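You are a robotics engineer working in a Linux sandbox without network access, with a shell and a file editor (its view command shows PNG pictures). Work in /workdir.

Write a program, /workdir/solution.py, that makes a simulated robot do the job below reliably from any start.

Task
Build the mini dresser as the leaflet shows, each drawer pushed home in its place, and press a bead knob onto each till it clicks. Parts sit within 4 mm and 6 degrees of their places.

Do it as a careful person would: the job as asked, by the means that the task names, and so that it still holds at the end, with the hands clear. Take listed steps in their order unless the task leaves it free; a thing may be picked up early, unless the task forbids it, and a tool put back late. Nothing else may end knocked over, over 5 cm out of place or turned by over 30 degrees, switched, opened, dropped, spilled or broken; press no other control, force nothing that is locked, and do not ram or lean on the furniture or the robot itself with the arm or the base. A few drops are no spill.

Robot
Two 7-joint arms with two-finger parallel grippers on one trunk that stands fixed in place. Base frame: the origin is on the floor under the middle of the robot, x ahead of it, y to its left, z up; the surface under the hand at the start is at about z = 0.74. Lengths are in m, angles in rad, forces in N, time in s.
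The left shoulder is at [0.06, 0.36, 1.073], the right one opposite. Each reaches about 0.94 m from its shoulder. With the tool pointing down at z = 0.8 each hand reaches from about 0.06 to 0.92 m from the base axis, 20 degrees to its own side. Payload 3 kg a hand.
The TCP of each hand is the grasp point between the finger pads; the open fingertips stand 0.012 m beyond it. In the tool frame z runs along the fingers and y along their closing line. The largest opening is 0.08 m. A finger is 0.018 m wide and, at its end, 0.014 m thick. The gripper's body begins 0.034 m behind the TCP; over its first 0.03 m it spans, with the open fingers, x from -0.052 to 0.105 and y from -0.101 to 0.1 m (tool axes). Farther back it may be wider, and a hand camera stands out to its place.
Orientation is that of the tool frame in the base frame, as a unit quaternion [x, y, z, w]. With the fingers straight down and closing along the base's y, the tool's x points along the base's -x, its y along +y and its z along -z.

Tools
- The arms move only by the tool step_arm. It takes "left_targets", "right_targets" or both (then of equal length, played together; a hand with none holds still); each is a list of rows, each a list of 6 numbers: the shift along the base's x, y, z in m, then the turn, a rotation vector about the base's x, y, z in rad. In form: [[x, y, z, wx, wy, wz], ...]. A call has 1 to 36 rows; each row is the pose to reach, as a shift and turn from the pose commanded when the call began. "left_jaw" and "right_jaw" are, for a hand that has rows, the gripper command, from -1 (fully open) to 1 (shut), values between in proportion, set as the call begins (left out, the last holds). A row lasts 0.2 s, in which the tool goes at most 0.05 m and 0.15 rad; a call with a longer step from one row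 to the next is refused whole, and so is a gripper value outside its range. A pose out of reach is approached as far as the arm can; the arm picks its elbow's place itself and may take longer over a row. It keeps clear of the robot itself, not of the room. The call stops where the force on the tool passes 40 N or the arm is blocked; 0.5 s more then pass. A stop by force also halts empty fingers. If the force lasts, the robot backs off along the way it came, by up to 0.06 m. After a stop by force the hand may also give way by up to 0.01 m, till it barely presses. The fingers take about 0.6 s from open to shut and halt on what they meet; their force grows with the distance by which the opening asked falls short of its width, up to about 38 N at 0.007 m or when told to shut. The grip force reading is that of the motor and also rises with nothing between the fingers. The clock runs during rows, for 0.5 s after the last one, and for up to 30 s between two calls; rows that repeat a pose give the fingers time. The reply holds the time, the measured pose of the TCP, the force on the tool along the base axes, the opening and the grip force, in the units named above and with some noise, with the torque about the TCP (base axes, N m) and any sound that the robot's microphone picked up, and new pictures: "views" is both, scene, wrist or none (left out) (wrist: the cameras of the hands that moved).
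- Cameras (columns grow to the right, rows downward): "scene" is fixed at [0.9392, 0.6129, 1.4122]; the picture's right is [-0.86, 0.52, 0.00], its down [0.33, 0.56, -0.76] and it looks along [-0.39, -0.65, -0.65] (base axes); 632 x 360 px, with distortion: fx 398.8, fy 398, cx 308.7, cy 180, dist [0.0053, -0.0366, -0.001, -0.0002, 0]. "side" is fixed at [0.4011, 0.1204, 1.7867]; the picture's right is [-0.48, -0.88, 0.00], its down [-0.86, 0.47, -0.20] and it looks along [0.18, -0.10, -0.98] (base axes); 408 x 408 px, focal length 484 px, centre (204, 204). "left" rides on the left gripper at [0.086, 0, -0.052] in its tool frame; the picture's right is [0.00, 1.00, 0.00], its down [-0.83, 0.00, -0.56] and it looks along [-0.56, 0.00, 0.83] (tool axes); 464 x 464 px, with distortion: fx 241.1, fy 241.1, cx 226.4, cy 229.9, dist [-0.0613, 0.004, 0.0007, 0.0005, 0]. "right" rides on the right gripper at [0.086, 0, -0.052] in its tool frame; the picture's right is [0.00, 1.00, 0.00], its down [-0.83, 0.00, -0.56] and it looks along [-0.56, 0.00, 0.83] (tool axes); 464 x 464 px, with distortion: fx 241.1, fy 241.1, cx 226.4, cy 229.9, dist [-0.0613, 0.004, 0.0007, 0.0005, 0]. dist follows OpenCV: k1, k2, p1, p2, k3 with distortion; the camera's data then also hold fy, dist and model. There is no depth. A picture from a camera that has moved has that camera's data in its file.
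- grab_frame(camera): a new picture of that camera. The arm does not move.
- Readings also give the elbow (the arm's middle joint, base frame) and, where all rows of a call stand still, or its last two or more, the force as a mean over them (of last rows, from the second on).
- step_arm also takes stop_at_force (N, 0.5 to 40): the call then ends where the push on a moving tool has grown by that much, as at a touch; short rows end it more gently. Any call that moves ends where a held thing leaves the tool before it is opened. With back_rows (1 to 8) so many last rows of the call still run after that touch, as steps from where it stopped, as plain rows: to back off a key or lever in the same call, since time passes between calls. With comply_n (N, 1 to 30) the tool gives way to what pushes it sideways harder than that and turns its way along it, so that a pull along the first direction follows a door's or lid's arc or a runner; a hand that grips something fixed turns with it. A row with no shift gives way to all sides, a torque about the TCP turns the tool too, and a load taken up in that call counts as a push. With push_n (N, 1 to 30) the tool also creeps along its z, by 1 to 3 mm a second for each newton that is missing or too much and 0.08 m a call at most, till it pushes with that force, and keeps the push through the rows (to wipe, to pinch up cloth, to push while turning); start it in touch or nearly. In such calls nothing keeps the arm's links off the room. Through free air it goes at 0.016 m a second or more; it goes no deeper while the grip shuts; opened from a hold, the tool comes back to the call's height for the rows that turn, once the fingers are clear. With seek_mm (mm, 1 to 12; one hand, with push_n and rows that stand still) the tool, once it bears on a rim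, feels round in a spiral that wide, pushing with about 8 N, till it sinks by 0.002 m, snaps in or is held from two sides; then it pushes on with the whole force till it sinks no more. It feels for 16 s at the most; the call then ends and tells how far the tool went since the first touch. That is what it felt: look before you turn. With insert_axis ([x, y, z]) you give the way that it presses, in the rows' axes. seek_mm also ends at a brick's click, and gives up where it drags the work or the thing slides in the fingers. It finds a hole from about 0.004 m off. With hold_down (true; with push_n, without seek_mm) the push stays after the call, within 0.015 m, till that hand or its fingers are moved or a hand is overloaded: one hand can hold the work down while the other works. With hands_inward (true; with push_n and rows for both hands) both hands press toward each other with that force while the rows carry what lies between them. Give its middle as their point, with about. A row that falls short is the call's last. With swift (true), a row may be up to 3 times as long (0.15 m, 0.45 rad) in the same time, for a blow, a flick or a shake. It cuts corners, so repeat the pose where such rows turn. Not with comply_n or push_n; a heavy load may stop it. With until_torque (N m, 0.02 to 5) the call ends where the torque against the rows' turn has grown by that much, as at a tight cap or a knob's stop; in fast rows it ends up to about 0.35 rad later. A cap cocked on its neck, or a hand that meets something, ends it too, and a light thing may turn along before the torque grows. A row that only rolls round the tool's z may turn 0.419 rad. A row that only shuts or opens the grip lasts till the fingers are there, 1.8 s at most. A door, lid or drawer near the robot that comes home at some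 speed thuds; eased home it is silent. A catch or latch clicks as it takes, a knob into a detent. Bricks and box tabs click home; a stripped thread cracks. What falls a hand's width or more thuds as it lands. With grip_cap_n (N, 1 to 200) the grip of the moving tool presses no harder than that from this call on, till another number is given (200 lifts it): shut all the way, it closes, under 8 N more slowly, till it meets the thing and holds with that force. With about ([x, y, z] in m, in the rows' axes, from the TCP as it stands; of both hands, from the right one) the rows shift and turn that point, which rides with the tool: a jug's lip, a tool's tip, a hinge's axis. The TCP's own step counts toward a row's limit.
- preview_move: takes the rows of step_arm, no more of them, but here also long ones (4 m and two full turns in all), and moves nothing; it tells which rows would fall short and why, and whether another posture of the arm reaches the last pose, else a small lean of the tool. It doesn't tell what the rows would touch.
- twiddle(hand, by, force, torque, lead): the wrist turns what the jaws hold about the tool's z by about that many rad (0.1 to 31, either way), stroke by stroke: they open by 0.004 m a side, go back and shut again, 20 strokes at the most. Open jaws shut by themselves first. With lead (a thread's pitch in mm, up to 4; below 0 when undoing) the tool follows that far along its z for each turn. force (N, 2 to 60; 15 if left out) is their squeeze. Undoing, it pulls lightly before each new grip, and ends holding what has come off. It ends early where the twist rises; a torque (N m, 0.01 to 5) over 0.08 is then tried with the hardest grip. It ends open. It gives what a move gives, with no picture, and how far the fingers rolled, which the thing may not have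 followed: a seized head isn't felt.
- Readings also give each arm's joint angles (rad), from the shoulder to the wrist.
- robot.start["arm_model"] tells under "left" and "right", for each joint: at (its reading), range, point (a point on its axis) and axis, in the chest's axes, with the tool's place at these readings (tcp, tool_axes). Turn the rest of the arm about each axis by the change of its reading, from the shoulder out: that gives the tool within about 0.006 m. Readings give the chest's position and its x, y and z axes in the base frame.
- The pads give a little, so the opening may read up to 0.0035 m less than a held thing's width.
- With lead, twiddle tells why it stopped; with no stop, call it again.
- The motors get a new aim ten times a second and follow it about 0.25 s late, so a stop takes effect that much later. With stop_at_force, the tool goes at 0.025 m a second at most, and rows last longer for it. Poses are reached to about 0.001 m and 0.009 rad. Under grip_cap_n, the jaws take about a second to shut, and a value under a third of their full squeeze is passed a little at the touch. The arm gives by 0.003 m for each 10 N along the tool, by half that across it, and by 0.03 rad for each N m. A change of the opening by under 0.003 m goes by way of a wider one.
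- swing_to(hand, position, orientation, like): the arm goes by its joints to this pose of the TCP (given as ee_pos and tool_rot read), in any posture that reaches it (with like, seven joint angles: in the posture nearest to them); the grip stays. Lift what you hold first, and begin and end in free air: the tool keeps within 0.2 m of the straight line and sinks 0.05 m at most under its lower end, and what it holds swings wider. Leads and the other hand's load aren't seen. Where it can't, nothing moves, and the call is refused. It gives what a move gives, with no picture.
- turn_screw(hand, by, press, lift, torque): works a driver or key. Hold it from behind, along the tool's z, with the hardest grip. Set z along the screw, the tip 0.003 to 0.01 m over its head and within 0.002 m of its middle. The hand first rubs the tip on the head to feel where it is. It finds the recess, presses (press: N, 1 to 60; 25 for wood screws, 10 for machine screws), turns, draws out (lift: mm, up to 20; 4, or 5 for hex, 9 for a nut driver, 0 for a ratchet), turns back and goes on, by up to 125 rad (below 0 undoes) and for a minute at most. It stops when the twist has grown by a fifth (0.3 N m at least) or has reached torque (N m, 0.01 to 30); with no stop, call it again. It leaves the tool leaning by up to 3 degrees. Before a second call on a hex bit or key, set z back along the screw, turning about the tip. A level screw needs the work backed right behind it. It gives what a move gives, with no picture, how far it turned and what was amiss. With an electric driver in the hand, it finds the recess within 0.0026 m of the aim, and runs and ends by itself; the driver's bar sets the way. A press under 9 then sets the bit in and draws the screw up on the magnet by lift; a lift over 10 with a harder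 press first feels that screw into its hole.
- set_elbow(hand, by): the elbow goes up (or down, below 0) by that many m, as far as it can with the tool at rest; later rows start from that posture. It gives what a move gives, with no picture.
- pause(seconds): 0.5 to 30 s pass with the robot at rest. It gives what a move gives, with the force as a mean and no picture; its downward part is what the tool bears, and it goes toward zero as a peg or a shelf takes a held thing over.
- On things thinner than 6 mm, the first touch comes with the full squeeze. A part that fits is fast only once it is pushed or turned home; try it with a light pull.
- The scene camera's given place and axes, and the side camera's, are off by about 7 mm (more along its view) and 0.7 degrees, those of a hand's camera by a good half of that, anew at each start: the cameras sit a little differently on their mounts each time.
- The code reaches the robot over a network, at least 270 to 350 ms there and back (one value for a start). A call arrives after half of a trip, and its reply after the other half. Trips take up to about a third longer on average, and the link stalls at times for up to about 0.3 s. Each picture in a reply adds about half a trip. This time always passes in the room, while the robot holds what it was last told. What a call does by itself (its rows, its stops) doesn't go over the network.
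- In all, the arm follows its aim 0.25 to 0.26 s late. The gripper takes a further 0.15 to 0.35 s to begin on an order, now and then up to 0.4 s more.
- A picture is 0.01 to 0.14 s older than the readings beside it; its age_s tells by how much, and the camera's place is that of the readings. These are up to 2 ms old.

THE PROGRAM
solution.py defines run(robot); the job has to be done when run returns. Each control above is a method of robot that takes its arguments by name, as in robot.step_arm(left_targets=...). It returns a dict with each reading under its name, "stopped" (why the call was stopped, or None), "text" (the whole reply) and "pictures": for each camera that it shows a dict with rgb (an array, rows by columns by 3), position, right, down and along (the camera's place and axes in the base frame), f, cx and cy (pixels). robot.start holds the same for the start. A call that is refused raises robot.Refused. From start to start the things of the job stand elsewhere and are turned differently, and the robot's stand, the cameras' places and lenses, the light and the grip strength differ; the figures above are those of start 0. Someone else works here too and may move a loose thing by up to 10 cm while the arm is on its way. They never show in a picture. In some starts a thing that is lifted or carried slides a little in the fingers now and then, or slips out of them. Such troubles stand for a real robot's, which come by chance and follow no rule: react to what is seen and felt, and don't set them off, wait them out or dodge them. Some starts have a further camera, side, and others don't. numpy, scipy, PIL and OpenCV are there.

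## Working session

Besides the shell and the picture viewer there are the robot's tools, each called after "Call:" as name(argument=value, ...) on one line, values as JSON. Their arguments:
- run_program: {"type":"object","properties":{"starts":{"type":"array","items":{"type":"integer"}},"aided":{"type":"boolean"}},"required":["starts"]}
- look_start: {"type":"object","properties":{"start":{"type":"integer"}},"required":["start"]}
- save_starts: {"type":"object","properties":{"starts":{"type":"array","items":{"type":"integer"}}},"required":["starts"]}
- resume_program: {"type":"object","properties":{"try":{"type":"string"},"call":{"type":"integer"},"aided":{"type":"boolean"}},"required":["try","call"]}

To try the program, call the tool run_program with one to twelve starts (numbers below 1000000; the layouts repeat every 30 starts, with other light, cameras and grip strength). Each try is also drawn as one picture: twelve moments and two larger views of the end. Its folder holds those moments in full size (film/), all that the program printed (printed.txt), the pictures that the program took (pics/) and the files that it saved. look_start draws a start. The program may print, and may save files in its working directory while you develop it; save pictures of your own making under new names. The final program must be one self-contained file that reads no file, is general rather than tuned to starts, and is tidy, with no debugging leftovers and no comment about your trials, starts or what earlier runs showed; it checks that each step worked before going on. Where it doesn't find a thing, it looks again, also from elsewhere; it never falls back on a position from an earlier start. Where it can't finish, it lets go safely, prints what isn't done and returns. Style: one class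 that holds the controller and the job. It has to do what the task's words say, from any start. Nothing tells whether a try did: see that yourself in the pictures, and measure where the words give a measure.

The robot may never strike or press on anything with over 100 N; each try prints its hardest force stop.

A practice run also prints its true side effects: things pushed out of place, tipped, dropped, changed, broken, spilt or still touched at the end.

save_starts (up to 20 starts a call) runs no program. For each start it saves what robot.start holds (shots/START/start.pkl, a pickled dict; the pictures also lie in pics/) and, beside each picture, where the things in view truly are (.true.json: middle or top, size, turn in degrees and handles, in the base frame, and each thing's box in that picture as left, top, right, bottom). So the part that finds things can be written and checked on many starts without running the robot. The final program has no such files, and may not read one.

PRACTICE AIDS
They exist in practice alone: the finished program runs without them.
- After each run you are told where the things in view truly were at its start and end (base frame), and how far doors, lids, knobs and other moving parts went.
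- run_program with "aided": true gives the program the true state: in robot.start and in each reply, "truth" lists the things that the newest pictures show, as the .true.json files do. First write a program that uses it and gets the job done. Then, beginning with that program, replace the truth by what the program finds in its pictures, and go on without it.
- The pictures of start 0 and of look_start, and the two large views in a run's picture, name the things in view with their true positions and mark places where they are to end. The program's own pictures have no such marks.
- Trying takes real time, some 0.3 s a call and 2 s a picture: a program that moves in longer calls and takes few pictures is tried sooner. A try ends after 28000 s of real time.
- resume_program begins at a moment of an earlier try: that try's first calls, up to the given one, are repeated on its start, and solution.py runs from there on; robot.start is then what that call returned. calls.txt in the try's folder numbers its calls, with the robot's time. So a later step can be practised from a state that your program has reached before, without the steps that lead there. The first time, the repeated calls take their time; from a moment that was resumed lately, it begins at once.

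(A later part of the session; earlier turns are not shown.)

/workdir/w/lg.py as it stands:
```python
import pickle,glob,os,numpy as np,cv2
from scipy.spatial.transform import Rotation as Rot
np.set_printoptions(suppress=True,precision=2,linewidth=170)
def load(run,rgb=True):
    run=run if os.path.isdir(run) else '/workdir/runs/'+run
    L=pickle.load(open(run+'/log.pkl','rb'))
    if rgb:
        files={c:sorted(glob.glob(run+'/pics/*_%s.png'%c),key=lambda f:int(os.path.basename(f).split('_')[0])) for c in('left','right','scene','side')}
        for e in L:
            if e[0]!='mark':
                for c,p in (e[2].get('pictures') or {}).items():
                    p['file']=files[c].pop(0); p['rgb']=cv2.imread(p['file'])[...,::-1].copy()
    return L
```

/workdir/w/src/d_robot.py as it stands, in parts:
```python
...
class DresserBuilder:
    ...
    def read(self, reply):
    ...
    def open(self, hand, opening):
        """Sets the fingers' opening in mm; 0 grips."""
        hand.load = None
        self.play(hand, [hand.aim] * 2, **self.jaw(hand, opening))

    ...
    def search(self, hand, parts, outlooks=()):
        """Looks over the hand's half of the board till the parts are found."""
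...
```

Call:
run_program(starts=[152,157,179,175,153,161,150,163,156,170,176,165], aided=true)

```text
start 152: the program ran to its end; ended at 1058 s after 641 calls; force stops 0; side effects: none; picture: runs/018_start152/film.png
truly, at the start (base frame, m): side panel middle [0.56, 0.282, 0.805], turned 0.0 degrees; middle panel middle [0.56, 0.235, 0.805], turned 0.0 degrees; side panel middle [0.56, 0.188, 0.805], turned -180.0 degrees; wide panel middle [0.47, 0.235, 0.805], turned -90.0 degrees; card shelf middle [0.55, 0.38, 0.759], turned -90.0 degrees; card shelf middle [0.425, 0.38, 0.759], turned -90.0 degrees; dresser top middle [0.338, 0.125, 0.761], turned 87.0 degrees; card drawer middle [0.418, -0.2, 0.769], turned -90.0 degrees; card drawer middle [0.543, -0.11, 0.769], turned -90.0 degrees; card drawer middle [0.418, -0.11, 0.769], turned -90.0 degrees; card drawer middle [0.543, -0.2, 0.769], turned -90.0 degrees; bead knob middle [0.561, -0.29, 0.756], turned -90.0 degrees; bead knob middle [0.501, -0.29, 0.756], turned -90.0 degrees; bead knob middle [0.441, -0.29, 0.756], turned -90.0 degrees; bead knob middle [0.381, -0.29, 0.756], turned -90.0 degrees; mini dresser leaflet middle [0.743, 0.083, 0.873], turned -87.0 degrees
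truly, at the end (base frame, m): side panel middle [0.531, 0.102, 0.809], turned 0.0 degrees; middle panel middle [0.531, 0.045, 0.809], turned 0.0 degrees; side panel middle [0.531, -0.014, 0.809], turned -180.0 degrees; wide panel middle [0.578, 0.045, 0.809], turned -90.0 degrees; card shelf middle [0.533, 0.075, 0.812], turned -90.0 degrees; card shelf middle [0.534, 0.014, 0.813], turned 90.0 degrees; dresser top middle [0.537, 0.044, 0.872], turned -90.0 degrees; card drawer middle [0.529, 0.075, 0.787], turned -90.0 degrees; card drawer middle [0.529, 0.014, 0.787], turned -90.0 degrees; card drawer middle [0.53, 0.075, 0.836], turned -90.0 degrees; card drawer middle [0.531, 0.014, 0.836], turned -90.0 degrees; bead knob middle [0.483, 0.075, 0.836], turned -90.0 degrees; bead knob middle [0.482, 0.075, 0.787], turned -90.0 degrees; bead knob middle [0.484, 0.013, 0.836], turned -90.0 degrees; bead knob middle [0.482, 0.014, 0.787], turned -90.0 degrees; mini dresser board middle [0.465, 0.045, 0.75], turned -90.0 degrees
The dresser is built.

start 157: the program ran to its end; ended at 1121 s after 687 calls; force stops 0; side effects: none; picture: runs/018_start157/film.png
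truly, at the start (base frame, m): side panel middle [0.56, 0.332, 0.805], turned 0.0 degrees; middle panel middle [0.56, 0.285, 0.805], turned 0.0 degrees; side panel middle [0.56, 0.238, 0.805], turned -180.0 degrees; wide panel middle [0.47, 0.285, 0.805], turned -90.0 degrees; card shelf middle [0.55, 0.43, 0.759], turned -90.0 degrees; card shelf middle [0.425, 0.43, 0.759], turned -90.0 degrees; dresser top middle [0.372, 0.295, 0.761], turned 75.0 degrees; card drawer middle [0.418, -0.15, 0.769], turned -90.0 degrees; card drawer middle [0.543, -0.06, 0.769], turned -90.0 degrees; card drawer middle [0.418, -0.06, 0.769], turned -90.0 degrees; card drawer middle [0.543, -0.15, 0.769], turned -90.0 degrees; bead knob middle [0.562, -0.24, 0.756], turned -90.0 degrees; bead knob middle [0.502, -0.24, 0.756], turned -90.0 degrees; bead knob middle [0.442, -0.24, 0.756], turned -90.0 degrees; bead knob middle [0.382, -0.24, 0.756], turned -90.0 degrees; mini dresser board middle [0.465, 0.095, 0.75], turned -90.0 degrees
truly, at the end (base frame, m): side panel middle [0.531, 0.153, 0.809], turned 0.0 degrees; middle panel middle [0.531, 0.095, 0.809], turned 0.0 degrees; side panel middle [0.531, 0.037, 0.809], turned -180.0 degrees; wide panel middle [0.578, 0.095, 0.809], turned -90.0 degrees; card shelf middle [0.533, 0.126, 0.812], turned -90.0 degrees; card shelf middle [0.533, 0.065, 0.812], turned 90.0 degrees; dresser top middle [0.536, 0.096, 0.872], turned -90.0 degrees; card drawer middle [0.529, 0.126, 0.787], turned -90.0 degrees; card drawer middle [0.529, 0.066, 0.787], turned -90.0 degrees; card drawer middle [0.53, 0.126, 0.836], turned -90.0 degrees; card drawer middle [0.53, 0.065, 0.836], turned -90.0 degrees; bead knob middle [0.483, 0.126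, 0.836], turned -90.0 degrees; bead knob middle [0.482, 0.065, 0.787], turned -90.0 degrees; bead knob middle [0.483, 0.065, 0.836], turned -90.0 degrees; bead knob middle [0.482, 0.126, 0.787], turned -90.0 degrees; mini dresser board middle [0.465, 0.095, 0.75], turned -90.0 degrees
teal drawer: the teal drawer has slid in the fingers
The dresser is built.

start 179: the program ran to its end; ended at 1106 s after 668 calls; force stops 0; side effects: none; picture: runs/018_start179/film.png
truly, at the start (base frame, m): side panel middle [0.56, 0.332, 0.805], turned 0.0 degrees; middle panel middle [0.56, 0.285, 0.805], turned 0.0 degrees; side panel middle [0.56, 0.238, 0.805], turned -180.0 degrees; wide panel middle [0.47, 0.285, 0.805], turned -90.0 degrees; card shelf middle [0.55, 0.43, 0.759], turned -90.0 degrees; card shelf middle [0.425, 0.43, 0.759], turned -90.0 degrees; dresser top middle [0.349, 0.202, 0.761], turned -109.0 degrees; card drawer middle [0.418, -0.15, 0.769], turned -90.0 degrees; card drawer middle [0.543, -0.06, 0.769], turned -90.0 degrees; card drawer middle [0.418, -0.06, 0.769], turned -90.0 degrees; card drawer middle [0.543, -0.15, 0.769], turned -90.0 degrees; bead knob middle [0.562, -0.24, 0.756], turned -90.0 degrees; bead knob middle [0.502, -0.24, 0.756], turned -90.0 degrees; bead knob middle [0.442, -0.24, 0.756], turned -90.0 degrees; bead knob middle [0.382, -0.24, 0.756], turned -90.0 degrees; grooved plinth middle [0.535, 0.095, 0.757], turned -90.0 degrees
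truly, at the end (base frame, m): side panel middle [0.531, 0.153, 0.809], turned 0.0 degrees; middle panel middle [0.531, 0.095, 0.809], turned 0.0 degrees; side panel middle [0.531, 0.037, 0.809], turned -180.0 degrees; wide panel middle [0.578, 0.095, 0.809], turned -90.0 degrees; card shelf middle [0.533, 0.125, 0.812], turned -89.0 degrees; card shelf middle [0.534, 0.064, 0.812], turned 90.0 degrees; dresser top middle [0.537, 0.096, 0.872], turned -90.0 degrees; card drawer middle [0.529, 0.125, 0.787], turned -90.0 degrees; card drawer middle [0.529, 0.063, 0.787], turned -90.0 degrees; card drawer middle [0.53, 0.125, 0.836], turned -89.0 degrees; card drawer middle [0.531, 0.063, 0.836], turned -90.0 degrees; bead knob middle [0.484, 0.063, 0.836], turned -90.0 degrees; bead knob middle [0.482, 0.125, 0.787], turned -90.0 degrees; bead knob middle [0.482, 0.063, 0.787], turned -90.0 degrees; bead knob middle [0.483, 0.125, 0.836], turned -89.0 degrees; grooved plinth middle [0.536, 0.095, 0.757], turned -90.0 degrees
The dresser is built.

start 175: the program ran to its end; ended at 1063 s after 615 calls; force stops 0; side effects: none; picture: runs/018_start175/film.png
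truly, at the start (base frame, m): side panel middle [0.56, 0.332, 0.805], turned 0.0 degrees; middle panel middle [0.56, 0.285, 0.805], turned 0.0 degrees; side panel middle [0.56, 0.238, 0.805], turned -180.0 degrees; wide panel middle [0.47, 0.285, 0.805], turned -90.0 degrees; card shelf middle [0.55, 0.43, 0.759], turned -90.0 degrees; card shelf middle [0.425, 0.43, 0.759], turned -90.0 degrees; dresser top middle [0.352, 0.226, 0.761], turned -170.0 degrees; card drawer middle [0.418, -0.15, 0.769], turned -90.0 degrees; card drawer middle [0.543, -0.06, 0.769], turned -90.0 degrees; card drawer middle [0.418, -0.06, 0.769], turned -90.0 degrees; card drawer middle [0.543, -0.15, 0.769], turned -90.0 degrees; bead knob middle [0.562, -0.24, 0.756], turned -90.0 degrees; bead knob middle [0.502, -0.24, 0.756], turned -90.0 degrees; bead knob middle [0.442, -0.24, 0.756], turned -90.0 degrees; bead knob middle [0.382, -0.24, 0.756], turned -90.0 degrees; grooved plinth middle [0.535, 0.095, 0.757], turned -90.0 degrees
truly, at the end (base frame, m): side panel middle [0.531, 0.152, 0.809], turned 0.0 degrees; middle panel middle [0.531, 0.094, 0.809], turned 0.0 degrees; side panel middle [0.531, 0.036, 0.809], turned -180.0 degrees; wide panel middle [0.578, 0.094, 0.809], turned -90.0 degrees; card shelf middle [0.533, 0.125, 0.813], turned -90.0 degrees; card shelf middle [0.533, 0.063, 0.812], turned 90.0 degrees; dresser top middle [0.536, 0.093, 0.872], turned -90.0 degrees; card drawer middle [0.529, 0.125, 0.787], turned -90.0 degrees; card drawer middle [0.529, 0.064, 0.787], turned -90.0 degrees; card drawer middle [0.53, 0.124, 0.836], turned -90.0 degrees; card drawer middle [0.53, 0.063, 0.836], turned -90.0 degrees; bead knob middle [0.483, 0.124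, 0.836], turned -90.0 degrees; bead knob middle [0.482, 0.125, 0.787], turned -90.0 degrees; bead knob middle [0.482, 0.064, 0.787], turned -90.0 degrees; bead knob middle [0.483, 0.063, 0.836], turned -90.0 degrees; mini dresser board middle [0.465, 0.095, 0.75], turned -90.0 degrees
The dresser is built.

start 153: the program ran to its end; ended at 239 s after 131 calls; force stops 0; side effects: none; picture: runs/018_start153/film.png
truly, at the start (base frame, m): side panel middle [0.76, 0.282, 0.805], turned 0.0 degrees; middle panel middle [0.76, 0.235, 0.805], turned 0.0 degrees; side panel middle [0.76, 0.188, 0.805], turned -180.0 degrees; wide panel middle [0.67, 0.235, 0.805], turned -90.0 degrees; card shelf middle [0.75, 0.38, 0.759], turned -90.0 degrees; card shelf middle [0.625, 0.38, 0.759], turned -90.0 degrees; dresser top middle [0.572, 0.071, 0.761], turned -27.0 degrees; card drawer middle [0.618, -0.2, 0.769], turned -90.0 degrees; card drawer middle [0.743, -0.11, 0.769], turned -90.0 degrees; card drawer middle [0.618, -0.11, 0.769], turned -90.0 degrees; card drawer middle [0.743, -0.2, 0.769], turned -90.0 degrees; bead knob middle [0.762, -0.29, 0.756], turned -90.0 degrees; bead knob middle [0.702, -0.29, 0.756], turned -90.0 degrees; bead knob middle [0.642, -0.29, 0.756], turned -90.0 degrees; bead knob middle [0.582, -0.29, 0.756], turned -90.0 degrees; mini dresser board middle [0.665, 0.045, 0.75], turned -90.0 degrees
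truly, at the end (base frame, m): side panel middle [0.76, 0.282, 0.805], turned 0.0 degrees; middle panel middle [0.76, 0.235, 0.805], turned 0.0 degrees; side panel middle [0.725, 0.09, 0.771], turned -175.0 degrees; wide panel middle [0.777, 0.045, 0.809], turned -90.0 degrees; card shelf middle [0.75, 0.38, 0.759], turned -90.0 degrees; card shelf middle [0.625, 0.38, 0.759], turned -90.0 degrees; dresser top middle [0.572, 0.071, 0.761], turned -27.0 degrees; card drawer middle [0.618, -0.2, 0.769], turned -90.0 degrees; card drawer middle [0.743, -0.11, 0.769], turned -90.0 degrees; card drawer middle [0.618, -0.11, 0.769], turned -90.0 degrees; card drawer middle [0.743, -0.2, 0.769], turned -90.0 degrees; bead knob middle [0.762, -0.29, 0.756], turned -90.0 degrees; bead knob middle [0.702, -0.29, 0.756], turned -90.0 degrees; bead knob middle [0.642, -0.29, 0.756], turned -90.0 degrees; bead knob middle [0.582, -0.29, 0.756], turned -90.0 degrees; mini dresser board middle [0.665, 0.045, 0.75], turned -90.0 degrees
right panel: the right panel slipped out of the fingers
right panel: could not find the right panel
right panel: could not find the right panel
right panel: could not find the right panel
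right panel: could not find the right panel
right panel: could not find the right panel
Not done: right panel, middle panel, left panel, right shelf, left shelf, top, pink drawer, teal drawer, orange drawer, blue drawer, pink knob, teal knob, orange knob, blue knob

start 161: the program ran to its end; ended at 1047 s after 647 calls; force stops 0; side effects: none; picture: runs/018_start161/film.png
truly, at the start (base frame, m): side panel middle [0.76, 0.332, 0.805], turned 0.0 degrees; middle panel middle [0.76, 0.285, 0.805], turned 0.0 degrees; side panel middle [0.76, 0.238, 0.805], turned -180.0 degrees; wide panel middle [0.67, 0.285, 0.805], turned -90.0 degrees; card shelf middle [0.75, 0.43, 0.759], turned -90.0 degrees; card shelf middle [0.625, 0.43, 0.759], turned -90.0 degrees; dresser top middle [0.545, 0.229, 0.761], turned 78.0 degrees; card drawer middle [0.618, -0.15, 0.769], turned -90.0 degrees; card drawer middle [0.743, -0.06, 0.769], turned -90.0 degrees; card drawer middle [0.618, -0.06, 0.769], turned -90.0 degrees; card drawer middle [0.743, -0.15, 0.769], turned -90.0 degrees; bead knob middle [0.762, -0.24, 0.756], turned -90.0 degrees; bead knob middle [0.702, -0.24, 0.756], turned -90.0 degrees; bead knob middle [0.642, -0.24, 0.756], turned -90.0 degrees; bead knob middle [0.582, -0.24, 0.756], turned -90.0 degrees; grooved plinth middle [0.735, 0.095, 0.757], turned -90.0 degrees
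truly, at the end (base frame, m): side panel middle [0.731, 0.154, 0.809], turned 0.0 degrees; middle panel middle [0.731, 0.096, 0.809], turned 0.0 degrees; side panel middle [0.731, 0.038, 0.809], turned -180.0 degrees; wide panel middle [0.778, 0.096, 0.809], turned -90.0 degrees; card shelf middle [0.733, 0.127, 0.812], turned -90.0 degrees; card shelf middle [0.733, 0.067, 0.812], turned -90.0 degrees; dresser top middle [0.737, 0.096, 0.872], turned -90.0 degrees; card drawer middle [0.729, 0.127, 0.787], turned -90.0 degrees; card drawer middle [0.729, 0.065, 0.787], turned -90.0 degrees; card drawer middle [0.73, 0.127, 0.836], turned -90.0 degrees; card drawer middle [0.73, 0.067, 0.836], turned -90.0 degrees; bead knob middle [0.683, 0.065, 0.787], turned -90.0 degrees; bead knob middle [0.683, 0.127, 0.787], turned -90.0 degrees; bead knob middle [0.684, 0.067, 0.836], turned -90.0 degrees; bead knob middle [0.683, 0.127, 0.836], turned -90.0 degrees; mini dresser board middle [0.665, 0.095, 0.75], turned -90.0 degrees
orange drawer: the orange drawer is not home
The dresser is built.

start 150: the program ran to its end; ended at 1130 s after 664 calls; force stops 0; side effects: none; picture: runs/018_start150/film.png
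truly, at the start (base frame, m): side panel middle [0.71, 0.232, 0.805], turned 0.0 degrees; middle panel middle [0.71, 0.185, 0.805], turned 0.0 degrees; side panel middle [0.71, 0.138, 0.805], turned -180.0 degrees; wide panel middle [0.62, 0.185, 0.805], turned -90.0 degrees; card shelf middle [0.7, 0.33, 0.759], turned -90.0 degrees; card shelf middle [0.575, 0.33, 0.759], turned -90.0 degrees; dresser top middle [0.51, -0.033, 0.761], turned -176.0 degrees; card drawer middle [0.568, -0.25, 0.769], turned -90.0 degrees; card drawer middle [0.693, -0.16, 0.769], turned -90.0 degrees; card drawer middle [0.568, -0.16, 0.769], turned -90.0 degrees; card drawer middle [0.693, -0.25, 0.769], turned -90.0 degrees; bead knob middle [0.711, -0.34, 0.756], turned -90.0 degrees; bead knob middle [0.651, -0.34, 0.756], turned -90.0 degrees; bead knob middle [0.591, -0.34, 0.756], turned -90.0 degrees; bead knob middle [0.531, -0.34, 0.756], turned -90.0 degrees; mini dresser board middle [0.615, -0.005, 0.75], turned -90.0 degrees
truly, at the end (base frame, m): side panel middle [0.681, 0.053, 0.809], turned 0.0 degrees; middle panel middle [0.681, -0.005, 0.809], turned 0.0 degrees; side panel middle [0.681, -0.063, 0.809], turned 180.0 degrees; wide panel middle [0.728, -0.006, 0.809], turned -90.0 degrees; card shelf middle [0.683, 0.025, 0.812], turned -90.0 degrees; card shelf middle [0.683, -0.036, 0.812], turned -90.0 degrees; dresser top middle [0.687, -0.006, 0.872], turned -90.0 degrees; card drawer middle [0.679, 0.025, 0.787], turned -90.0 degrees; card drawer middle [0.679, -0.035, 0.787], turned -90.0 degrees; card drawer middle [0.68, 0.026, 0.836], turned -90.0 degrees; card drawer middle [0.681, -0.036, 0.836], turned -90.0 degrees; bead knob middle [0.634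, -0.036, 0.836], turned -90.0 degrees; bead knob middle [0.632, -0.035, 0.787], turned -90.0 degrees; bead knob middle [0.633, 0.026, 0.836], turned -90.0 degrees; bead knob middle [0.632, 0.025, 0.787], turned -90.0 degrees; mini dresser board middle [0.615, -0.005, 0.75], turned -90.0 degrees
The dresser is built.

start 163: the program ran to its end; ended at 1148 s after 704 calls; force stops 0; side effects: none; picture: runs/018_start163/film.png
truly, at the start (base frame, m): side panel middle [0.61, 0.182, 0.805], turned 0.0 degrees; middle panel middle [0.61, 0.135, 0.805], turned 0.0 degrees; side panel middle [0.61, 0.088, 0.805], turned -180.0 degrees; wide panel middle [0.52, 0.135, 0.805], turned -90.0 degrees; card shelf middle [0.6, 0.28, 0.759], turned -90.0 degrees; card shelf middle [0.475, 0.28, 0.759], turned -90.0 degrees; dresser top middle [0.422, 0.135, 0.761], turned -90.0 degrees; card drawer middle [0.468, -0.3, 0.769], turned -90.0 degrees; card drawer middle [0.593, -0.21, 0.769], turned -90.0 degrees; card drawer middle [0.468, -0.21, 0.769], turned -90.0 degrees; card drawer middle [0.593, -0.3, 0.769], turned -90.0 degrees; bead knob middle [0.612, -0.39, 0.756], turned -90.0 degrees; bead knob middle [0.552, -0.39, 0.756], turned -90.0 degrees; bead knob middle [0.492, -0.39, 0.756], turned -90.0 degrees; bead knob middle [0.432, -0.39, 0.756], turned -90.0 degrees; grooved plinth middle [0.585, -0.055, 0.757], turned -90.0 degrees
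truly, at the end (base frame, m): side panel middle [0.581, 0.004, 0.809], turned 0.0 degrees; middle panel middle [0.581, -0.054, 0.809], turned 0.0 degrees; side panel middle [0.581, -0.111, 0.809], turned 180.0 degrees; wide panel middle [0.628, -0.054, 0.809], turned -90.0 degrees; card shelf middle [0.584, -0.023, 0.812], turned -90.0 degrees; card shelf middle [0.583, -0.084, 0.812], turned -90.0 degrees; dresser top middle [0.586, -0.053, 0.872], turned -90.0 degrees; card drawer middle [0.579, -0.023, 0.787], turned -90.0 degrees; card drawer middle [0.579, -0.085, 0.787], turned -90.0 degrees; card drawer middle [0.58, -0.024, 0.836], turned -90.0 degrees; card drawer middle [0.58, -0.084, 0.836], turned -90.0 degrees; bead knob middle [0.533, -0.084, 0.836], turned -90.0 degrees; bead knob middle [0.532, -0.023, 0.787], turned -90.0 degrees; bead knob middle [0.533, -0.024, 0.836], turned -90.0 degrees; bead knob middle [0.532, -0.085, 0.787], turned -90.0 degrees; mini dresser board middle [0.515, -0.055, 0.75], turned -90.0 degrees
right shelf: the right shelf slipped out of the fingers
top: the top slipped out of the fingers
pink drawer: the pink drawer has slid in the fingers
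The dresser is built.

start 156: the program ran to its end; ended at 1173 s after 698 calls; force stops 0; side effects: none; picture: runs/018_start156/film.png
truly, at the start (base frame, m): side panel middle [0.66, 0.332, 0.805], turned 0.0 degrees; middle panel middle [0.66, 0.285, 0.805], turned 0.0 degrees; side panel middle [0.66, 0.238, 0.805], turned -180.0 degrees; wide panel middle [0.57, 0.285, 0.805], turned -90.0 degrees; card shelf middle [0.65, 0.43, 0.759], turned -90.0 degrees; card shelf middle [0.525, 0.43, 0.759], turned -90.0 degrees; dresser top middle [0.424, 0.262, 0.761], turned 91.0 degrees; card drawer middle [0.518, -0.15, 0.769], turned -90.0 degrees; card drawer middle [0.643, -0.06, 0.769], turned -90.0 degrees; card drawer middle [0.518, -0.06, 0.769], turned -90.0 degrees; card drawer middle [0.643, -0.15, 0.769], turned -90.0 degrees; bead knob middle [0.661, -0.24, 0.756], turned -90.0 degrees; bead knob middle [0.601, -0.24, 0.756], turned -90.0 degrees; bead knob middle [0.541, -0.24, 0.756], turned -90.0 degrees; bead knob middle [0.481, -0.24, 0.756], turned -90.0 degrees; mini dresser leaflet middle [0.847, 0.062, 0.873], turned -87.0 degrees
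truly, at the end (base frame, m): side panel middle [0.631, 0.152, 0.809], turned 0.0 degrees; middle panel middle [0.631, 0.095, 0.809], turned 0.0 degrees; side panel middle [0.631, 0.037, 0.809], turned -180.0 degrees; wide panel middle [0.678, 0.095, 0.809], turned -90.0 degrees; card shelf middle [0.633, 0.125, 0.812], turned -90.0 degrees; card shelf middle [0.634, 0.065, 0.812], turned -90.0 degrees; dresser top middle [0.637, 0.095, 0.872], turned -90.0 degrees; card drawer middle [0.629, 0.126, 0.787], turned -90.0 degrees; card drawer middle [0.629, 0.064, 0.787], turned -90.0 degrees; card drawer middle [0.63, 0.125, 0.836], turned -90.0 degrees; card drawer middle [0.63, 0.066, 0.836], turned -90.0 degrees; bead knob middle [0.583, 0.066, 0.836], turned -90.0 degrees; bead knob middle [0.583, 0.125, 0.836], turned -90.0 degrees; bead knob middle [0.582, 0.064, 0.787], turned -90.0 degrees; bead knob middle [0.582, 0.126, 0.787], turned -90.0 degrees; mini dresser board middle [0.565, 0.095, 0.75], turned -90.0 degrees
left shelf: the left shelf slipped out of the fingers
blue drawer: the blue drawer is not seen in the fingers
The dresser is built.

start 170: the program ran to its end; ended at 1123 s after 661 calls; force stops 0; side effects: none; picture: runs/018_start170/film.png
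truly, at the start (base frame, m): side panel middle [0.66, 0.332, 0.805], turned 0.0 degrees; middle panel middle [0.66, 0.285, 0.805], turned 0.0 degrees; side panel middle [0.66, 0.238, 0.805], turned -180.0 degrees; wide panel middle [0.57, 0.285, 0.805], turned -90.0 degrees; card shelf middle [0.65, 0.43, 0.759], turned -90.0 degrees; card shelf middle [0.525, 0.43, 0.759], turned -90.0 degrees; dresser top middle [0.459, 0.254, 0.761], turned -146.0 degrees; card drawer middle [0.518, -0.15, 0.769], turned -90.0 degrees; card drawer middle [0.643, -0.06, 0.769], turned -90.0 degrees; card drawer middle [0.518, -0.06, 0.769], turned -90.0 degrees; card drawer middle [0.643, -0.15, 0.769], turned -90.0 degrees; bead knob middle [0.661, -0.24, 0.756], turned -90.0 degrees; bead knob middle [0.601, -0.24, 0.756], turned -90.0 degrees; bead knob middle [0.541, -0.24, 0.756], turned -90.0 degrees; bead knob middle [0.481, -0.24, 0.756], turned -90.0 degrees; mini dresser board middle [0.565, 0.095, 0.75], turned -90.0 degrees
truly, at the end (base frame, m): side panel middle [0.631, 0.152, 0.809], turned 0.0 degrees; middle panel middle [0.631, 0.095, 0.809], turned 0.0 degrees; side panel middle [0.631, 0.037, 0.809], turned -180.0 degrees; wide panel middle [0.678, 0.094, 0.809], turned -90.0 degrees; card shelf middle [0.633, 0.125, 0.812], turned -90.0 degrees; card shelf middle [0.633, 0.065, 0.812], turned -90.0 degrees; dresser top middle [0.636, 0.094, 0.872], turned -90.0 degrees; card drawer middle [0.629, 0.125, 0.787], turned -89.0 degrees; card drawer middle [0.629, 0.065, 0.787], turned -90.0 degrees; card drawer middle [0.63, 0.125, 0.836], turned -90.0 degrees; card drawer middle [0.63, 0.065, 0.836], turned -90.0 degrees; bead knob middle [0.583, 0.065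, 0.836], turned -90.0 degrees; bead knob middle [0.582, 0.065, 0.787], turned -90.0 degrees; bead knob middle [0.583, 0.125, 0.836], turned -90.0 degrees; bead knob middle [0.582, 0.125, 0.787], turned -89.0 degrees; mini dresser board middle [0.565, 0.095, 0.75], turned -90.0 degrees
The dresser is built.

start 176: the program ran to its end; ended at 1080 s after 674 calls; force stops 0; side effects: none; picture: runs/018_start176/film.png
truly, at the start (base frame, m): side panel middle [0.61, 0.182, 0.805], turned 0.0 degrees; middle panel middle [0.61, 0.135, 0.805], turned 0.0 degrees; side panel middle [0.61, 0.088, 0.805], turned -180.0 degrees; wide panel middle [0.52, 0.135, 0.805], turned -90.0 degrees; card shelf middle [0.6, 0.28, 0.759], turned -90.0 degrees; card shelf middle [0.475, 0.28, 0.759], turned -90.0 degrees; dresser top middle [0.413, 0.069, 0.761], turned 12.0 degrees; card drawer middle [0.468, -0.3, 0.769], turned -90.0 degrees; card drawer middle [0.593, -0.21, 0.769], turned -90.0 degrees; card drawer middle [0.468, -0.21, 0.769], turned -90.0 degrees; card drawer middle [0.593, -0.3, 0.769], turned -90.0 degrees; bead knob middle [0.611, -0.39, 0.756], turned -90.0 degrees; bead knob middle [0.551, -0.39, 0.756], turned -90.0 degrees; bead knob middle [0.491, -0.39, 0.756], turned -90.0 degrees; bead knob middle [0.431, -0.39, 0.756], turned -90.0 degrees; mini dresser leaflet middle [0.815, -0.023, 0.873], turned -86.0 degrees
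truly, at the end (base frame, m): side panel middle [0.58, 0.003, 0.809], turned 0.0 degrees; middle panel middle [0.58, -0.055, 0.809], turned 0.0 degrees; side panel middle [0.581, -0.114, 0.809], turned -180.0 degrees; wide panel middle [0.627, -0.055, 0.809], turned -89.0 degrees; card shelf middle [0.582, -0.025, 0.812], turned -90.0 degrees; card shelf middle [0.583, -0.087, 0.813], turned 91.0 degrees; dresser top middle [0.586, -0.056, 0.872], turned -89.0 degrees; card drawer middle [0.578, -0.025, 0.787], turned -89.0 degrees; card drawer middle [0.579, -0.086, 0.787], turned -89.0 degrees; card drawer middle [0.579, -0.026, 0.836], turned -90.0 degrees; card drawer middle [0.58, -0.088, 0.836], turned -90.0 degrees; bead knob middle [0.533, -0.088, 0.836], turned -90.0 degrees; bead knob middle [0.532, -0.025, 0.836], turned -90.0 degrees; bead knob middle [0.532, -0.086, 0.787], turned -89.0 degrees; bead knob middle [0.531, -0.026, 0.787], turned -89.0 degrees; mini dresser board middle [0.515, -0.055, 0.75], turned -90.0 degrees
pink drawer: the pink drawer lies where it cannot be gripped
The dresser is built.

start 165: the program ran to its end; ended at 1030 s after 635 calls; force stops 0; side effects: none; picture: runs/018_start165/film.png
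truly, at the start (base frame, m): side panel middle [0.71, 0.282, 0.805], turned 0.0 degrees; middle panel middle [0.71, 0.235, 0.805], turned 0.0 degrees; side panel middle [0.71, 0.188, 0.805], turned -180.0 degrees; wide panel middle [0.62, 0.235, 0.805], turned -90.0 degrees; card shelf middle [0.7, 0.38, 0.759], turned -90.0 degrees; card shelf middle [0.575, 0.38, 0.759], turned -90.0 degrees; dresser top middle [0.525, 0.035, 0.761], turned 119.0 degrees; card drawer middle [0.568, -0.2, 0.769], turned -90.0 degrees; card drawer middle [0.693, -0.11, 0.769], turned -90.0 degrees; card drawer middle [0.568, -0.11, 0.769], turned -90.0 degrees; card drawer middle [0.693, -0.2, 0.769], turned -90.0 degrees; bead knob middle [0.712, -0.29, 0.756], turned -90.0 degrees; bead knob middle [0.652, -0.29, 0.756], turned -90.0 degrees; bead knob middle [0.592, -0.29, 0.756], turned -90.0 degrees; bead knob middle [0.532, -0.29, 0.756], turned -90.0 degrees; mini dresser board middle [0.615, 0.045, 0.75], turned -90.0 degrees
truly, at the end (base frame, m): side panel middle [0.681, 0.103, 0.809], turned 0.0 degrees; middle panel middle [0.681, 0.045, 0.809], turned 0.0 degrees; side panel middle [0.681, -0.013, 0.809], turned -180.0 degrees; wide panel middle [0.728, 0.044, 0.809], turned -90.0 degrees; card shelf middle [0.683, 0.076, 0.812], turned -90.0 degrees; card shelf middle [0.684, 0.013, 0.812], turned -90.0 degrees; dresser top middle [0.687, 0.045, 0.872], turned -90.0 degrees; card drawer middle [0.679, 0.074, 0.787], turned -90.0 degrees; card drawer middle [0.679, 0.014, 0.787], turned -90.0 degrees; card drawer middle [0.68, 0.075, 0.836], turned -90.0 degrees; card drawer middle [0.68, 0.013, 0.836], turned -90.0 degrees; bead knob middle [0.634, 0.013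, 0.836], turned -90.0 degrees; bead knob middle [0.633, 0.014, 0.787], turned -90.0 degrees; bead knob middle [0.632, 0.075, 0.787], turned -90.0 degrees; bead knob middle [0.633, 0.075, 0.836], turned -90.0 degrees; mini dresser board middle [0.615, 0.045, 0.75], turned -90.0 degrees
The dresser is built.
```

```bash
cd /workdir/w; python t17.py 18; ls /workdir/runs/018_start153 /workdir/runs/018_start153/film; python lv.py 018_start153 'right panel' -a | cut -c1-220 | head -24
```

```text
018_start150 picks 27
018_start152 picks 27
018_start153 picks 2 
     DROP right panel left #68 pick2: before [ 1.7 -0.1 44.4] after [ -44.7 -119.4   48. ] dt 2.0..4.6 
018_start156 picks 30 
     slide middle panel [ -4.7   0.1 -14.3  -0.3   5.9  -0. ] pick3 
     DROP left shelf left #186 pick6: before [-0.6  0.4 15.5] after [ 0.2  1.4 16.1] dt 1.3..2.7 
018_start157 picks 29 
     slide teal drawer [ -5.1   0.6 -18.2   0.3   2.8   1.5] pick12
018_start161 picks 27
018_start163 picks 31 
     DROP right shelf left #137 pick5: before [-0.1  0.1 14.6] after [-6.1 -0.2 57.5] dt 1.2..3.6  
     slide left shelf [ 11.7   0.  -10.6  -0.6   5.7  -1.2] pick7 
     slide left shelf [  1.4   0.5 -10.2  -0.2  10.2  -0.6] pick7 
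     DROP top left #212 pick8: before [ 0.   0.8 25.6] after [  17.3 -159.1   65.9] dt 1.6..4.3  
     slide top [ 0.8  1.  -5.5 -0.4 -1.1 -0. ] pick9 
     slide pink drawer [ -7.1  -2.3 -17.5   0.3   5.2  -2.5] pick11
018_start165 picks 27
018_start170 picks 27
018_start175 picks 27
018_start176 picks 28
018_start179 picks 27
/workdir/runs/018_start153:
calls.txt
film
film.png
log.pkl
pics
printed.txt
solution.py

/workdir/runs/018_start153/film:
00_0s.png
01_26s.png
02_40s.png
03_62s.png
04_82s.png
05_98s.png
06_116s.png
07_131s.png
08_157s.png
09_189s.png
10_212s.png
11_239s.png
#57 step right panel 0
  #59 122s l r22 [12.5 108.5 139.8 0.3 14.0 -0.1] F [-0.3 0.2 0.6] w24.5  
  #62 125s l r2 [13.0 140.3 119.1 0.3 14.0 -0.2] F [0.4 0.9 0.2] w24.5  
  #63 127s l r9 [12.8 141.7 79.6 0.3 14.1 -0.1] F [0.5 0.0 -0.4] w24.5  
  #64 129s l r6 [12.1 140.6 73.1 0.3 14.0 -0.1] F [-0.9 0.5 -1.2] w24.5  
  #65 130s l r1 [13.5 140.6 74.4 -0.2 14.2 0.1] F [-0.5 0.2 0.7] w24.5  
  #66 132s l r2 [13.5 140.6 74.6 -0.0 14.2 0.1] F [-0.7 0.5 0.2] w4.5  
  #67 134s l r6 [15.2 140.5 119.0 -0.2 14.2 0.1] F [0.1 -0.6 -0.3] w4.5  
  #68 137s l r10 [-30.8 21.1 122.6 -0.4 14.1 0.1] F [-1.6 -2.3 0.3] w0.0 stopped in row 9 (left hand): the held thing left the tool q [0.51, 0.61, -0.08, 1.76, -0.12, 0.56, 0.53]
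   setback right panel the right panel slipped out of the fingers
#69 step right panel 1
  #70 140s l r5 [-48.7 25.5 257.5 0.4 -10.0 0.1] F [-0.1 -0.6 0.7] w79.7  
  #72 143s l r5 [-168.7 62.2 190.0 0.5 -9.9 -0.1] F [-0.3 -0.9 -0.9] w79.7  
  #74 146s l r8 [-94.5 275.2 181.0 0.5 -10.0 -0.1] F [0.1 0.5 0.0] w79.7  
  #76 149s l r10 [-79.7 194.4 162.8 -40.5 -7.5 6.7] F [0.4 0.7 0.4] w79.7  
  #78 153s l r10 [-149.5 -80.2 152.8 -30.4 -8.9 5.4] F [0.0 0.4 -0.1] w79.7  
  #80 157s l r12 [-190.4 249.0 152.9 0.2 -10.1 0.2] F [-0.3 -0.3 0.4] w79.7  
   setback right panel could not find the right panel
#81 step right panel 2
  #82 160s l r10 [-49.9 19.9 257.9 0.0 -10.1 0.3] F [0.0 -0.7 0.8] w79.7  
  #84 162s l r5 [-168.0 59.9 189.8 0.2 -10.0 0.1] F [-0.2 -0.5 0.3] w79.7  
  #86 166s l r8 [-95.2 269.0 180.5 -0.1 -10.1 -0.0] F [0.4 0.1 -0.6] w79.7  
  #88 169s l r10 [-80.3 196.3 161.3 -40.5 -7.8 6.7] F [-0.9 0.0 0.7] w79.7  
  #90 172s l r10 [-149.8 -78.7 153.1 -30.1 -8.9 4.8] F [-0.2 0.9 -0.3] w79.7  
```

View /workdir/runs/018_start153/film.png

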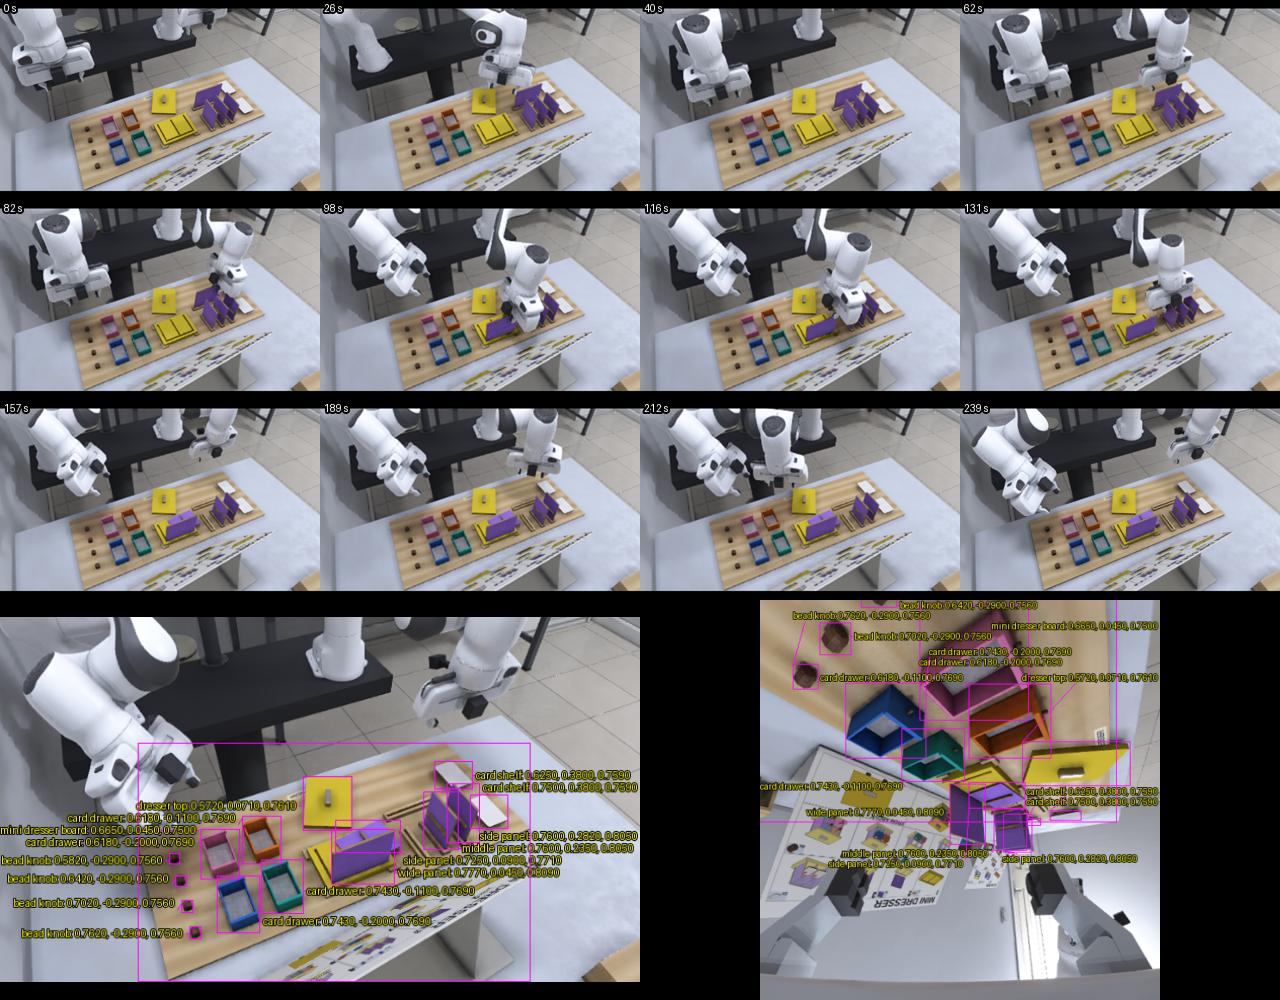

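```bash
cd /workdir/w; python lv.py 018_start161 'orange drawer' -f | cut -c1-200 | grep -v 'fit plinth\|creep'; python lv.py 018_start156 'blue drawer' -f | cut -c1-200 | grep -v 'fit plinth\|creep';  python lv.py 018_start176 'pink drawer' -f | cut -c1-200 | grep -v 'fit plinth\|creep'; for r in 152 157 179 175 161 150 163 156 170 176 165; do python lv.py 018_start$r 'panel|top' | grep -c lower; done | xargs
```

```text
#317 step orange drawer 0
   fit orange drawer 0.78 v[61] at [-118.1 -154.5 3.0 0.1 0.7 -0.3] err [0.3 1.0 -0.3]
   fit orange drawer 0.74 v[62] at [-159.2 0.0 3.0 -0.0 -0.8 0.4] err [0.4 0.4 -0.3]
   fit orange drawer 0.58 v[63] seat [-110.8 -2.5 5.3 0.2 0.8 -0.0] err [0.6 0.4 1.0]
   slid orange drawer [0.6 0.2 -0.2 0.1 0.7 0.1]
   fit middle panel 0.57 v[63] seat [0.7 0.1 0.5 -0.1 -0.8 -0.2] err [0.3 0.2 0.2]
   fit left panel 0.80 v[63] seat [-0.1 0.1 -0.0 0.1 -0.1 0.1] err [-0.7 -0.4 -0.3]
   sway orange drawer [0.3 0.0]
   enter orange drawer [-22.6 0.4 2.1 -0.1 0.1 0.1] [0.2 0.1 0.1]
   home orange drawer 0 [-0.6 -0.4 -0.2 0.2 0.0 -0.0] [0.4 0.4 -0.1] 3.10
   fit orange drawer 0.27 v[64] seat [0.0 1.2 0.0 -0.1 -0.1 -0.3] err [-0.2 -0.3 -0.3]
   fit orange drawer 0.49 v[64] seat [-3.0 1.1 -0.0 -0.1 0.2 0.0] err [-3.2 -0.4 -0.3]
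   setback orange drawer the orange drawer is not home
#372 step orange drawer 1
   fit middle panel 0.00 v[65] seat [0.6 -0.1 0.5 -0.5 -0.8 -0.2] err [0.7 0.1 0.2]
   fit left panel 0.00 v[65] seat [-0.0 -0.4 -0.0 0.0 -0.1 0.2] err [-0.2 -0.7 -0.3]
   sway orange drawer [0.3 0.0]
   home orange drawer 0 [-0.1 -0.2 -0.7 -0.1 0.0 -0.1] [-1.4 0.0 0.2] 0.00
   fit orange drawer 0.63 v[66] seat [-0.3 1.5 -0.2 0.0 -0.3 -0.1] err [0.1 -0.0 -0.5]
#407 step blue drawer 0
   fit blue drawer 0.71 v[68] at [6.9 -244.5 2.7 0.2 0.9 -0.7] err [0.9 0.6 -0.3]
   fit blue drawer 0.79 v[69] at [-160.6 -0.2 2.8 0.2 -0.7 0.3] err [-0.2 -0.2 -0.2]
   fit blue drawer 0.07 v[70] seat [-107.1 -1.5 0.7 -1.0 -5.9 0.7] err [14.2 -2.5 37.7]
   fit blue drawer 0.07 v[70] seat [-107.2 -5.3 0.5 1.4 -6.3 -1.2] err [14.1 -6.3 37.5]
   setback blue drawer the blue drawer is not seen in the fingers
#441 step blue drawer 1
   fit blue drawer 0.57 v[71] at [-154.5 0.4 3.8 0.1 -0.9 -0.1] err [-2.0 0.3 0.8]
   fit blue drawer 0.78 v[72] at [-158.5 -1.2 2.9 0.2 -0.8 1.0] err [-1.0 -0.4 -0.1]
   fit blue drawer 0.62 v[73] seat [-112.0 -0.1 4.2 -0.2 2.0 -0.1] err [-0.6 -0.4 0.2]
   slid blue drawer [0.1 -0.4 1.0 -0.2 2.2 -0.0]
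   fit middle panel 0.48 v[73] seat [0.7 0.0 0.9 0.2 -0.7 -0.3] err [-0.1 0.1 0.8]
   fit right panel 0.71 v[73] seat [-0.0 -0.9 -0.2 0.4 0.3 -0.2] err [-0.2 0.7 -0.2]
   sway blue drawer [0.1 -0.9]
   enter blue drawer [-22.2 -1.3 3.0 0.3 -0.0 -0.0] [-0.4 -0.3 -0.4]
   home blue drawer 0 [-0.4 0.3 -0.2 0.1 0.0 -0.1] [-0.4 0.1 0.5] 3.60
   fit blue drawer 0.80 v[74] seat [-0.3 0.6 0.0 0.0 -0.2 0.1] err [-0.7 0.7 -0.0]
#235 step pink drawer 0
   fit pink drawer 0.62 v[54] at [-116.5 -246.2 3.0 -0.1 0.7 0.1] err [-0.5 -0.6 -0.3]
   fit pink drawer 0.01 v[55] at [-161.6 -7.0 3.6 -0.2 -0.1 4.3] err [-48.7 44.9 0.4]
   spot pink drawer 0.70 v[55] seat [-106.2 -83.0 -18.3 0.0 0.0 18.1] err [-0.0 -1.0 -0.6]
   setback pink drawer the pink drawer lies where it cannot be gripped
#255 step pink drawer 1
   fit pink drawer 0.81 v[56] seat [-106.3 -82.8 -17.9 0.1 0.2 18.3] err [-0.1 -0.8 -0.1]
   fit pink drawer 0.70 v[57] at [-159.1 0.0 2.7 0.0 -0.2 -0.6] err [-0.2 -0.2 -0.5]
   fit pink drawer 0.63 v[58] seat [-110.4 0.5 3.0 -0.4 2.0 -0.2] err [-0.8 -0.2 -0.2]
   slid pink drawer [-0.0 -0.2 0.3 -0.1 2.0 0.1]
   fit middle panel 0.27 v[58] seat [0.1 -0.2 0.6 -0.3 -0.8 -0.1] err [-1.1 -1.0 0.4]
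   fit left panel 0.26 v[58] seat [0.1 -0.2 -0.4 0.0 0.0 -0.1] err [-1.2 -0.6 -0.6]
   sway pink drawer [0.2 0.5]
   enter pink drawer [-22.6 0.3 0.9 0.1 0.1 -0.0] [-1.0 0.5 -1.4]
   home pink drawer 0 [-0.3 0.3 -0.4 -0.0 -0.1 -0.0] [0.3 -0.2 0.6] 3.40
   fit pink drawer 0.62 v[59] seat [-0.5 0.6 -0.1 -0.1 -0.7 0.7] err [-0.8 -0.7 -0.3]
7 9 8 6 6 9 7 10 7 10 7
```

```bash
cd /workdir/w; cat > t18.py <<'E'
# end errors from the last truths of aided runs
import sys,re
from vt import *
LAY=eval(re.search(r'^LAY=(.*)$',open('fast.py').read(),re.M).group(1))
PL={'side panel':[(-5,57.5,809),(-5,-57.5,809)],'middle panel':[(-5,0,809)],'wide panel':[(41.5,0,809)],'card shelf':[(-3.5,y,812.5) for y in(30.25,-30.25)],'dresser top':[(0,0,871.5)],
'card drawer':[(-6.15,y,z) for y in(30.25,-30.25) for z in(787,836)],'bead knob':[(-53,y,z) for y in(30.25,-30.25) for z in(787,836)],'grooved plinth':[(0,0,757)]}
for d in sorted(sum((glob.glob('/workdir/runs/%s*'%a) for a in sys.argv[1:]),[])):
    run=os.path.basename(d); O=np.r_[LAY[int(run.split('start')[1])%30][0],0]; T={}
    for e in load(run,False):
        if e[0]!='mark' and e[2].get('truth'):
            for t in e[2]['truth']:
                if t['name'] in PL:
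                    c=np.array(t['centre'])*1e3-O; E=c-np.array(PL[t['name']]); i=np.linalg.norm(E,axis=1).argmin()
                    if np.linalg.norm(E[i])<12: T[t['name'],i]=E[i]
    W=sorted(T.items(),key=lambda kv:-np.linalg.norm(kv[1]))[:3]
    print(run,len(T),'plinth',T.get(('grooved plinth',0)),*['| %s%d %.1f %s'%(k[0].split()[1],k[1],np.linalg.norm(v),v.round(1)) for k,v in W])
E
python t18.py 017 018
```

```text
017_start122 5 plinth [0. 0. 0.] | panel0 1.5 [0.  1.5 0. ] | panel0 1.1 [0.5 1.  0. ] | panel0 1.0 [0. 1. 0.]
017_start125 16 plinth [1. 0. 0.] | shelf1 2.6 [ 2.5  0.2 -0.5] | drawer3 2.5 [2.2 1.2 0. ] | knob3 2.4 [2.  1.2 0. ]
017_start128 16 plinth [1. 0. 0.] | shelf0 2.7 [ 2.5  0.8 -0.5] | knob3 2.4 [2.  1.2 0. ] | drawer1 2.1 [1.2 1.8 0. ]
017_start139 16 plinth [1. 0. 0.] | shelf1 1.6 [ 1.5  0.2 -0.5] | knob3 1.6 [1.  1.2 0. ] | panel0 1.5 [1.5 0.  0. ]
017_start141 16 plinth [0. 0. 0.] | drawer3 2.5 [2.2 1.2 0. ] | knob3 2.4 [2.  1.2 0. ] | top0 2.3 [2.  1.  0.5]
017_start142 16 plinth [1. 0. 0.] | shelf1 2.6 [ 2.5  0.2 -0.5] | drawer3 2.3 [ 2.2 -0.8  0. ] | knob3 2.1 [ 2.  -0.8  0. ]
018_start150 16 plinth [0. 0. 0.] | top0 2.3 [ 2.  -1.   0.5] | drawer3 2.3 [ 2.2 -0.8  0. ] | knob3 2.1 [ 2.  -0.8  0. ]
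018_start152 16 plinth [ 0. -1.  0.] | shelf1 2.7 [ 2.5 -0.8  0.5] | knob3 2.7 [ 2.  -1.8  0. ] | top0 2.3 [ 2.  -1.   0.5]
018_start153 2 plinth [0. 0. 0.] | panel0 0.5 [0.5 0.  0. ] | plinth0 0.0 [0. 0. 0.]
018_start156 16 plinth [1. 0. 0.] | shelf1 2.6 [ 2.5  0.2 -0.5] | top0 2.1 [2.  0.  0.5] | drawer3 1.7 [1.2 1.2 0. ]
018_start157 16 plinth [0. 0. 0.] | shelf0 1.8 [ 1.5  0.8 -0.5] | shelf1 1.6 [ 1.5  0.2 -0.5] | panel0 1.5 [1.5 0.  0. ]
018_start161 16 plinth [0. 1. 0.] | knob3 3.0 [2.  2.2 0. ] | shelf1 2.8 [ 1.5  2.2 -0.5] | drawer3 2.5 [1.2 2.2 0. ]
018_start163 16 plinth [1. 1. 0.] | shelf0 3.1 [ 2.5  1.8 -0.5] | top0 2.3 [1.  2.  0.5] | shelf1 2.0 [ 1.5  1.2 -0.5]
018_start165 16 plinth [0. 0. 0.] | shelf1 3.1 [ 2.5 -1.8 -0.5] | knob3 2.7 [ 2.  -1.8  0. ] | drawer3 2.1 [ 1.2 -1.8  0. ]
018_start170 16 plinth [0. 0. 0.] | panel0 1.8 [ 1.5 -1.   0. ] | shelf1 1.6 [ 1.5  0.2 -0.5] | shelf0 1.6 [ 1.5 -0.2 -0.5]
018_start175 16 plinth [0. 0. 0.] | shelf1 2.4 [ 1.5 -1.8 -0.5] | top0 2.3 [ 1.  -2.   0.5] | drawer3 2.1 [ 1.2 -1.8  0. ]
018_start176 16 plinth [0. 0. 0.] | drawer3 3.0 [ 1.2 -2.8  0. ] | knob3 2.9 [ 1.  -2.8  0. ] | shelf1 2.4 [ 1.5 -1.8  0.5]
018_start179 16 plinth [0. 0. 0.] | drawer3 2.8 [ 2.2 -1.8  0. ] | shelf1 2.7 [ 2.5 -0.8 -0.5] | knob3 2.7 [ 2.  -1.8  0. ]
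```

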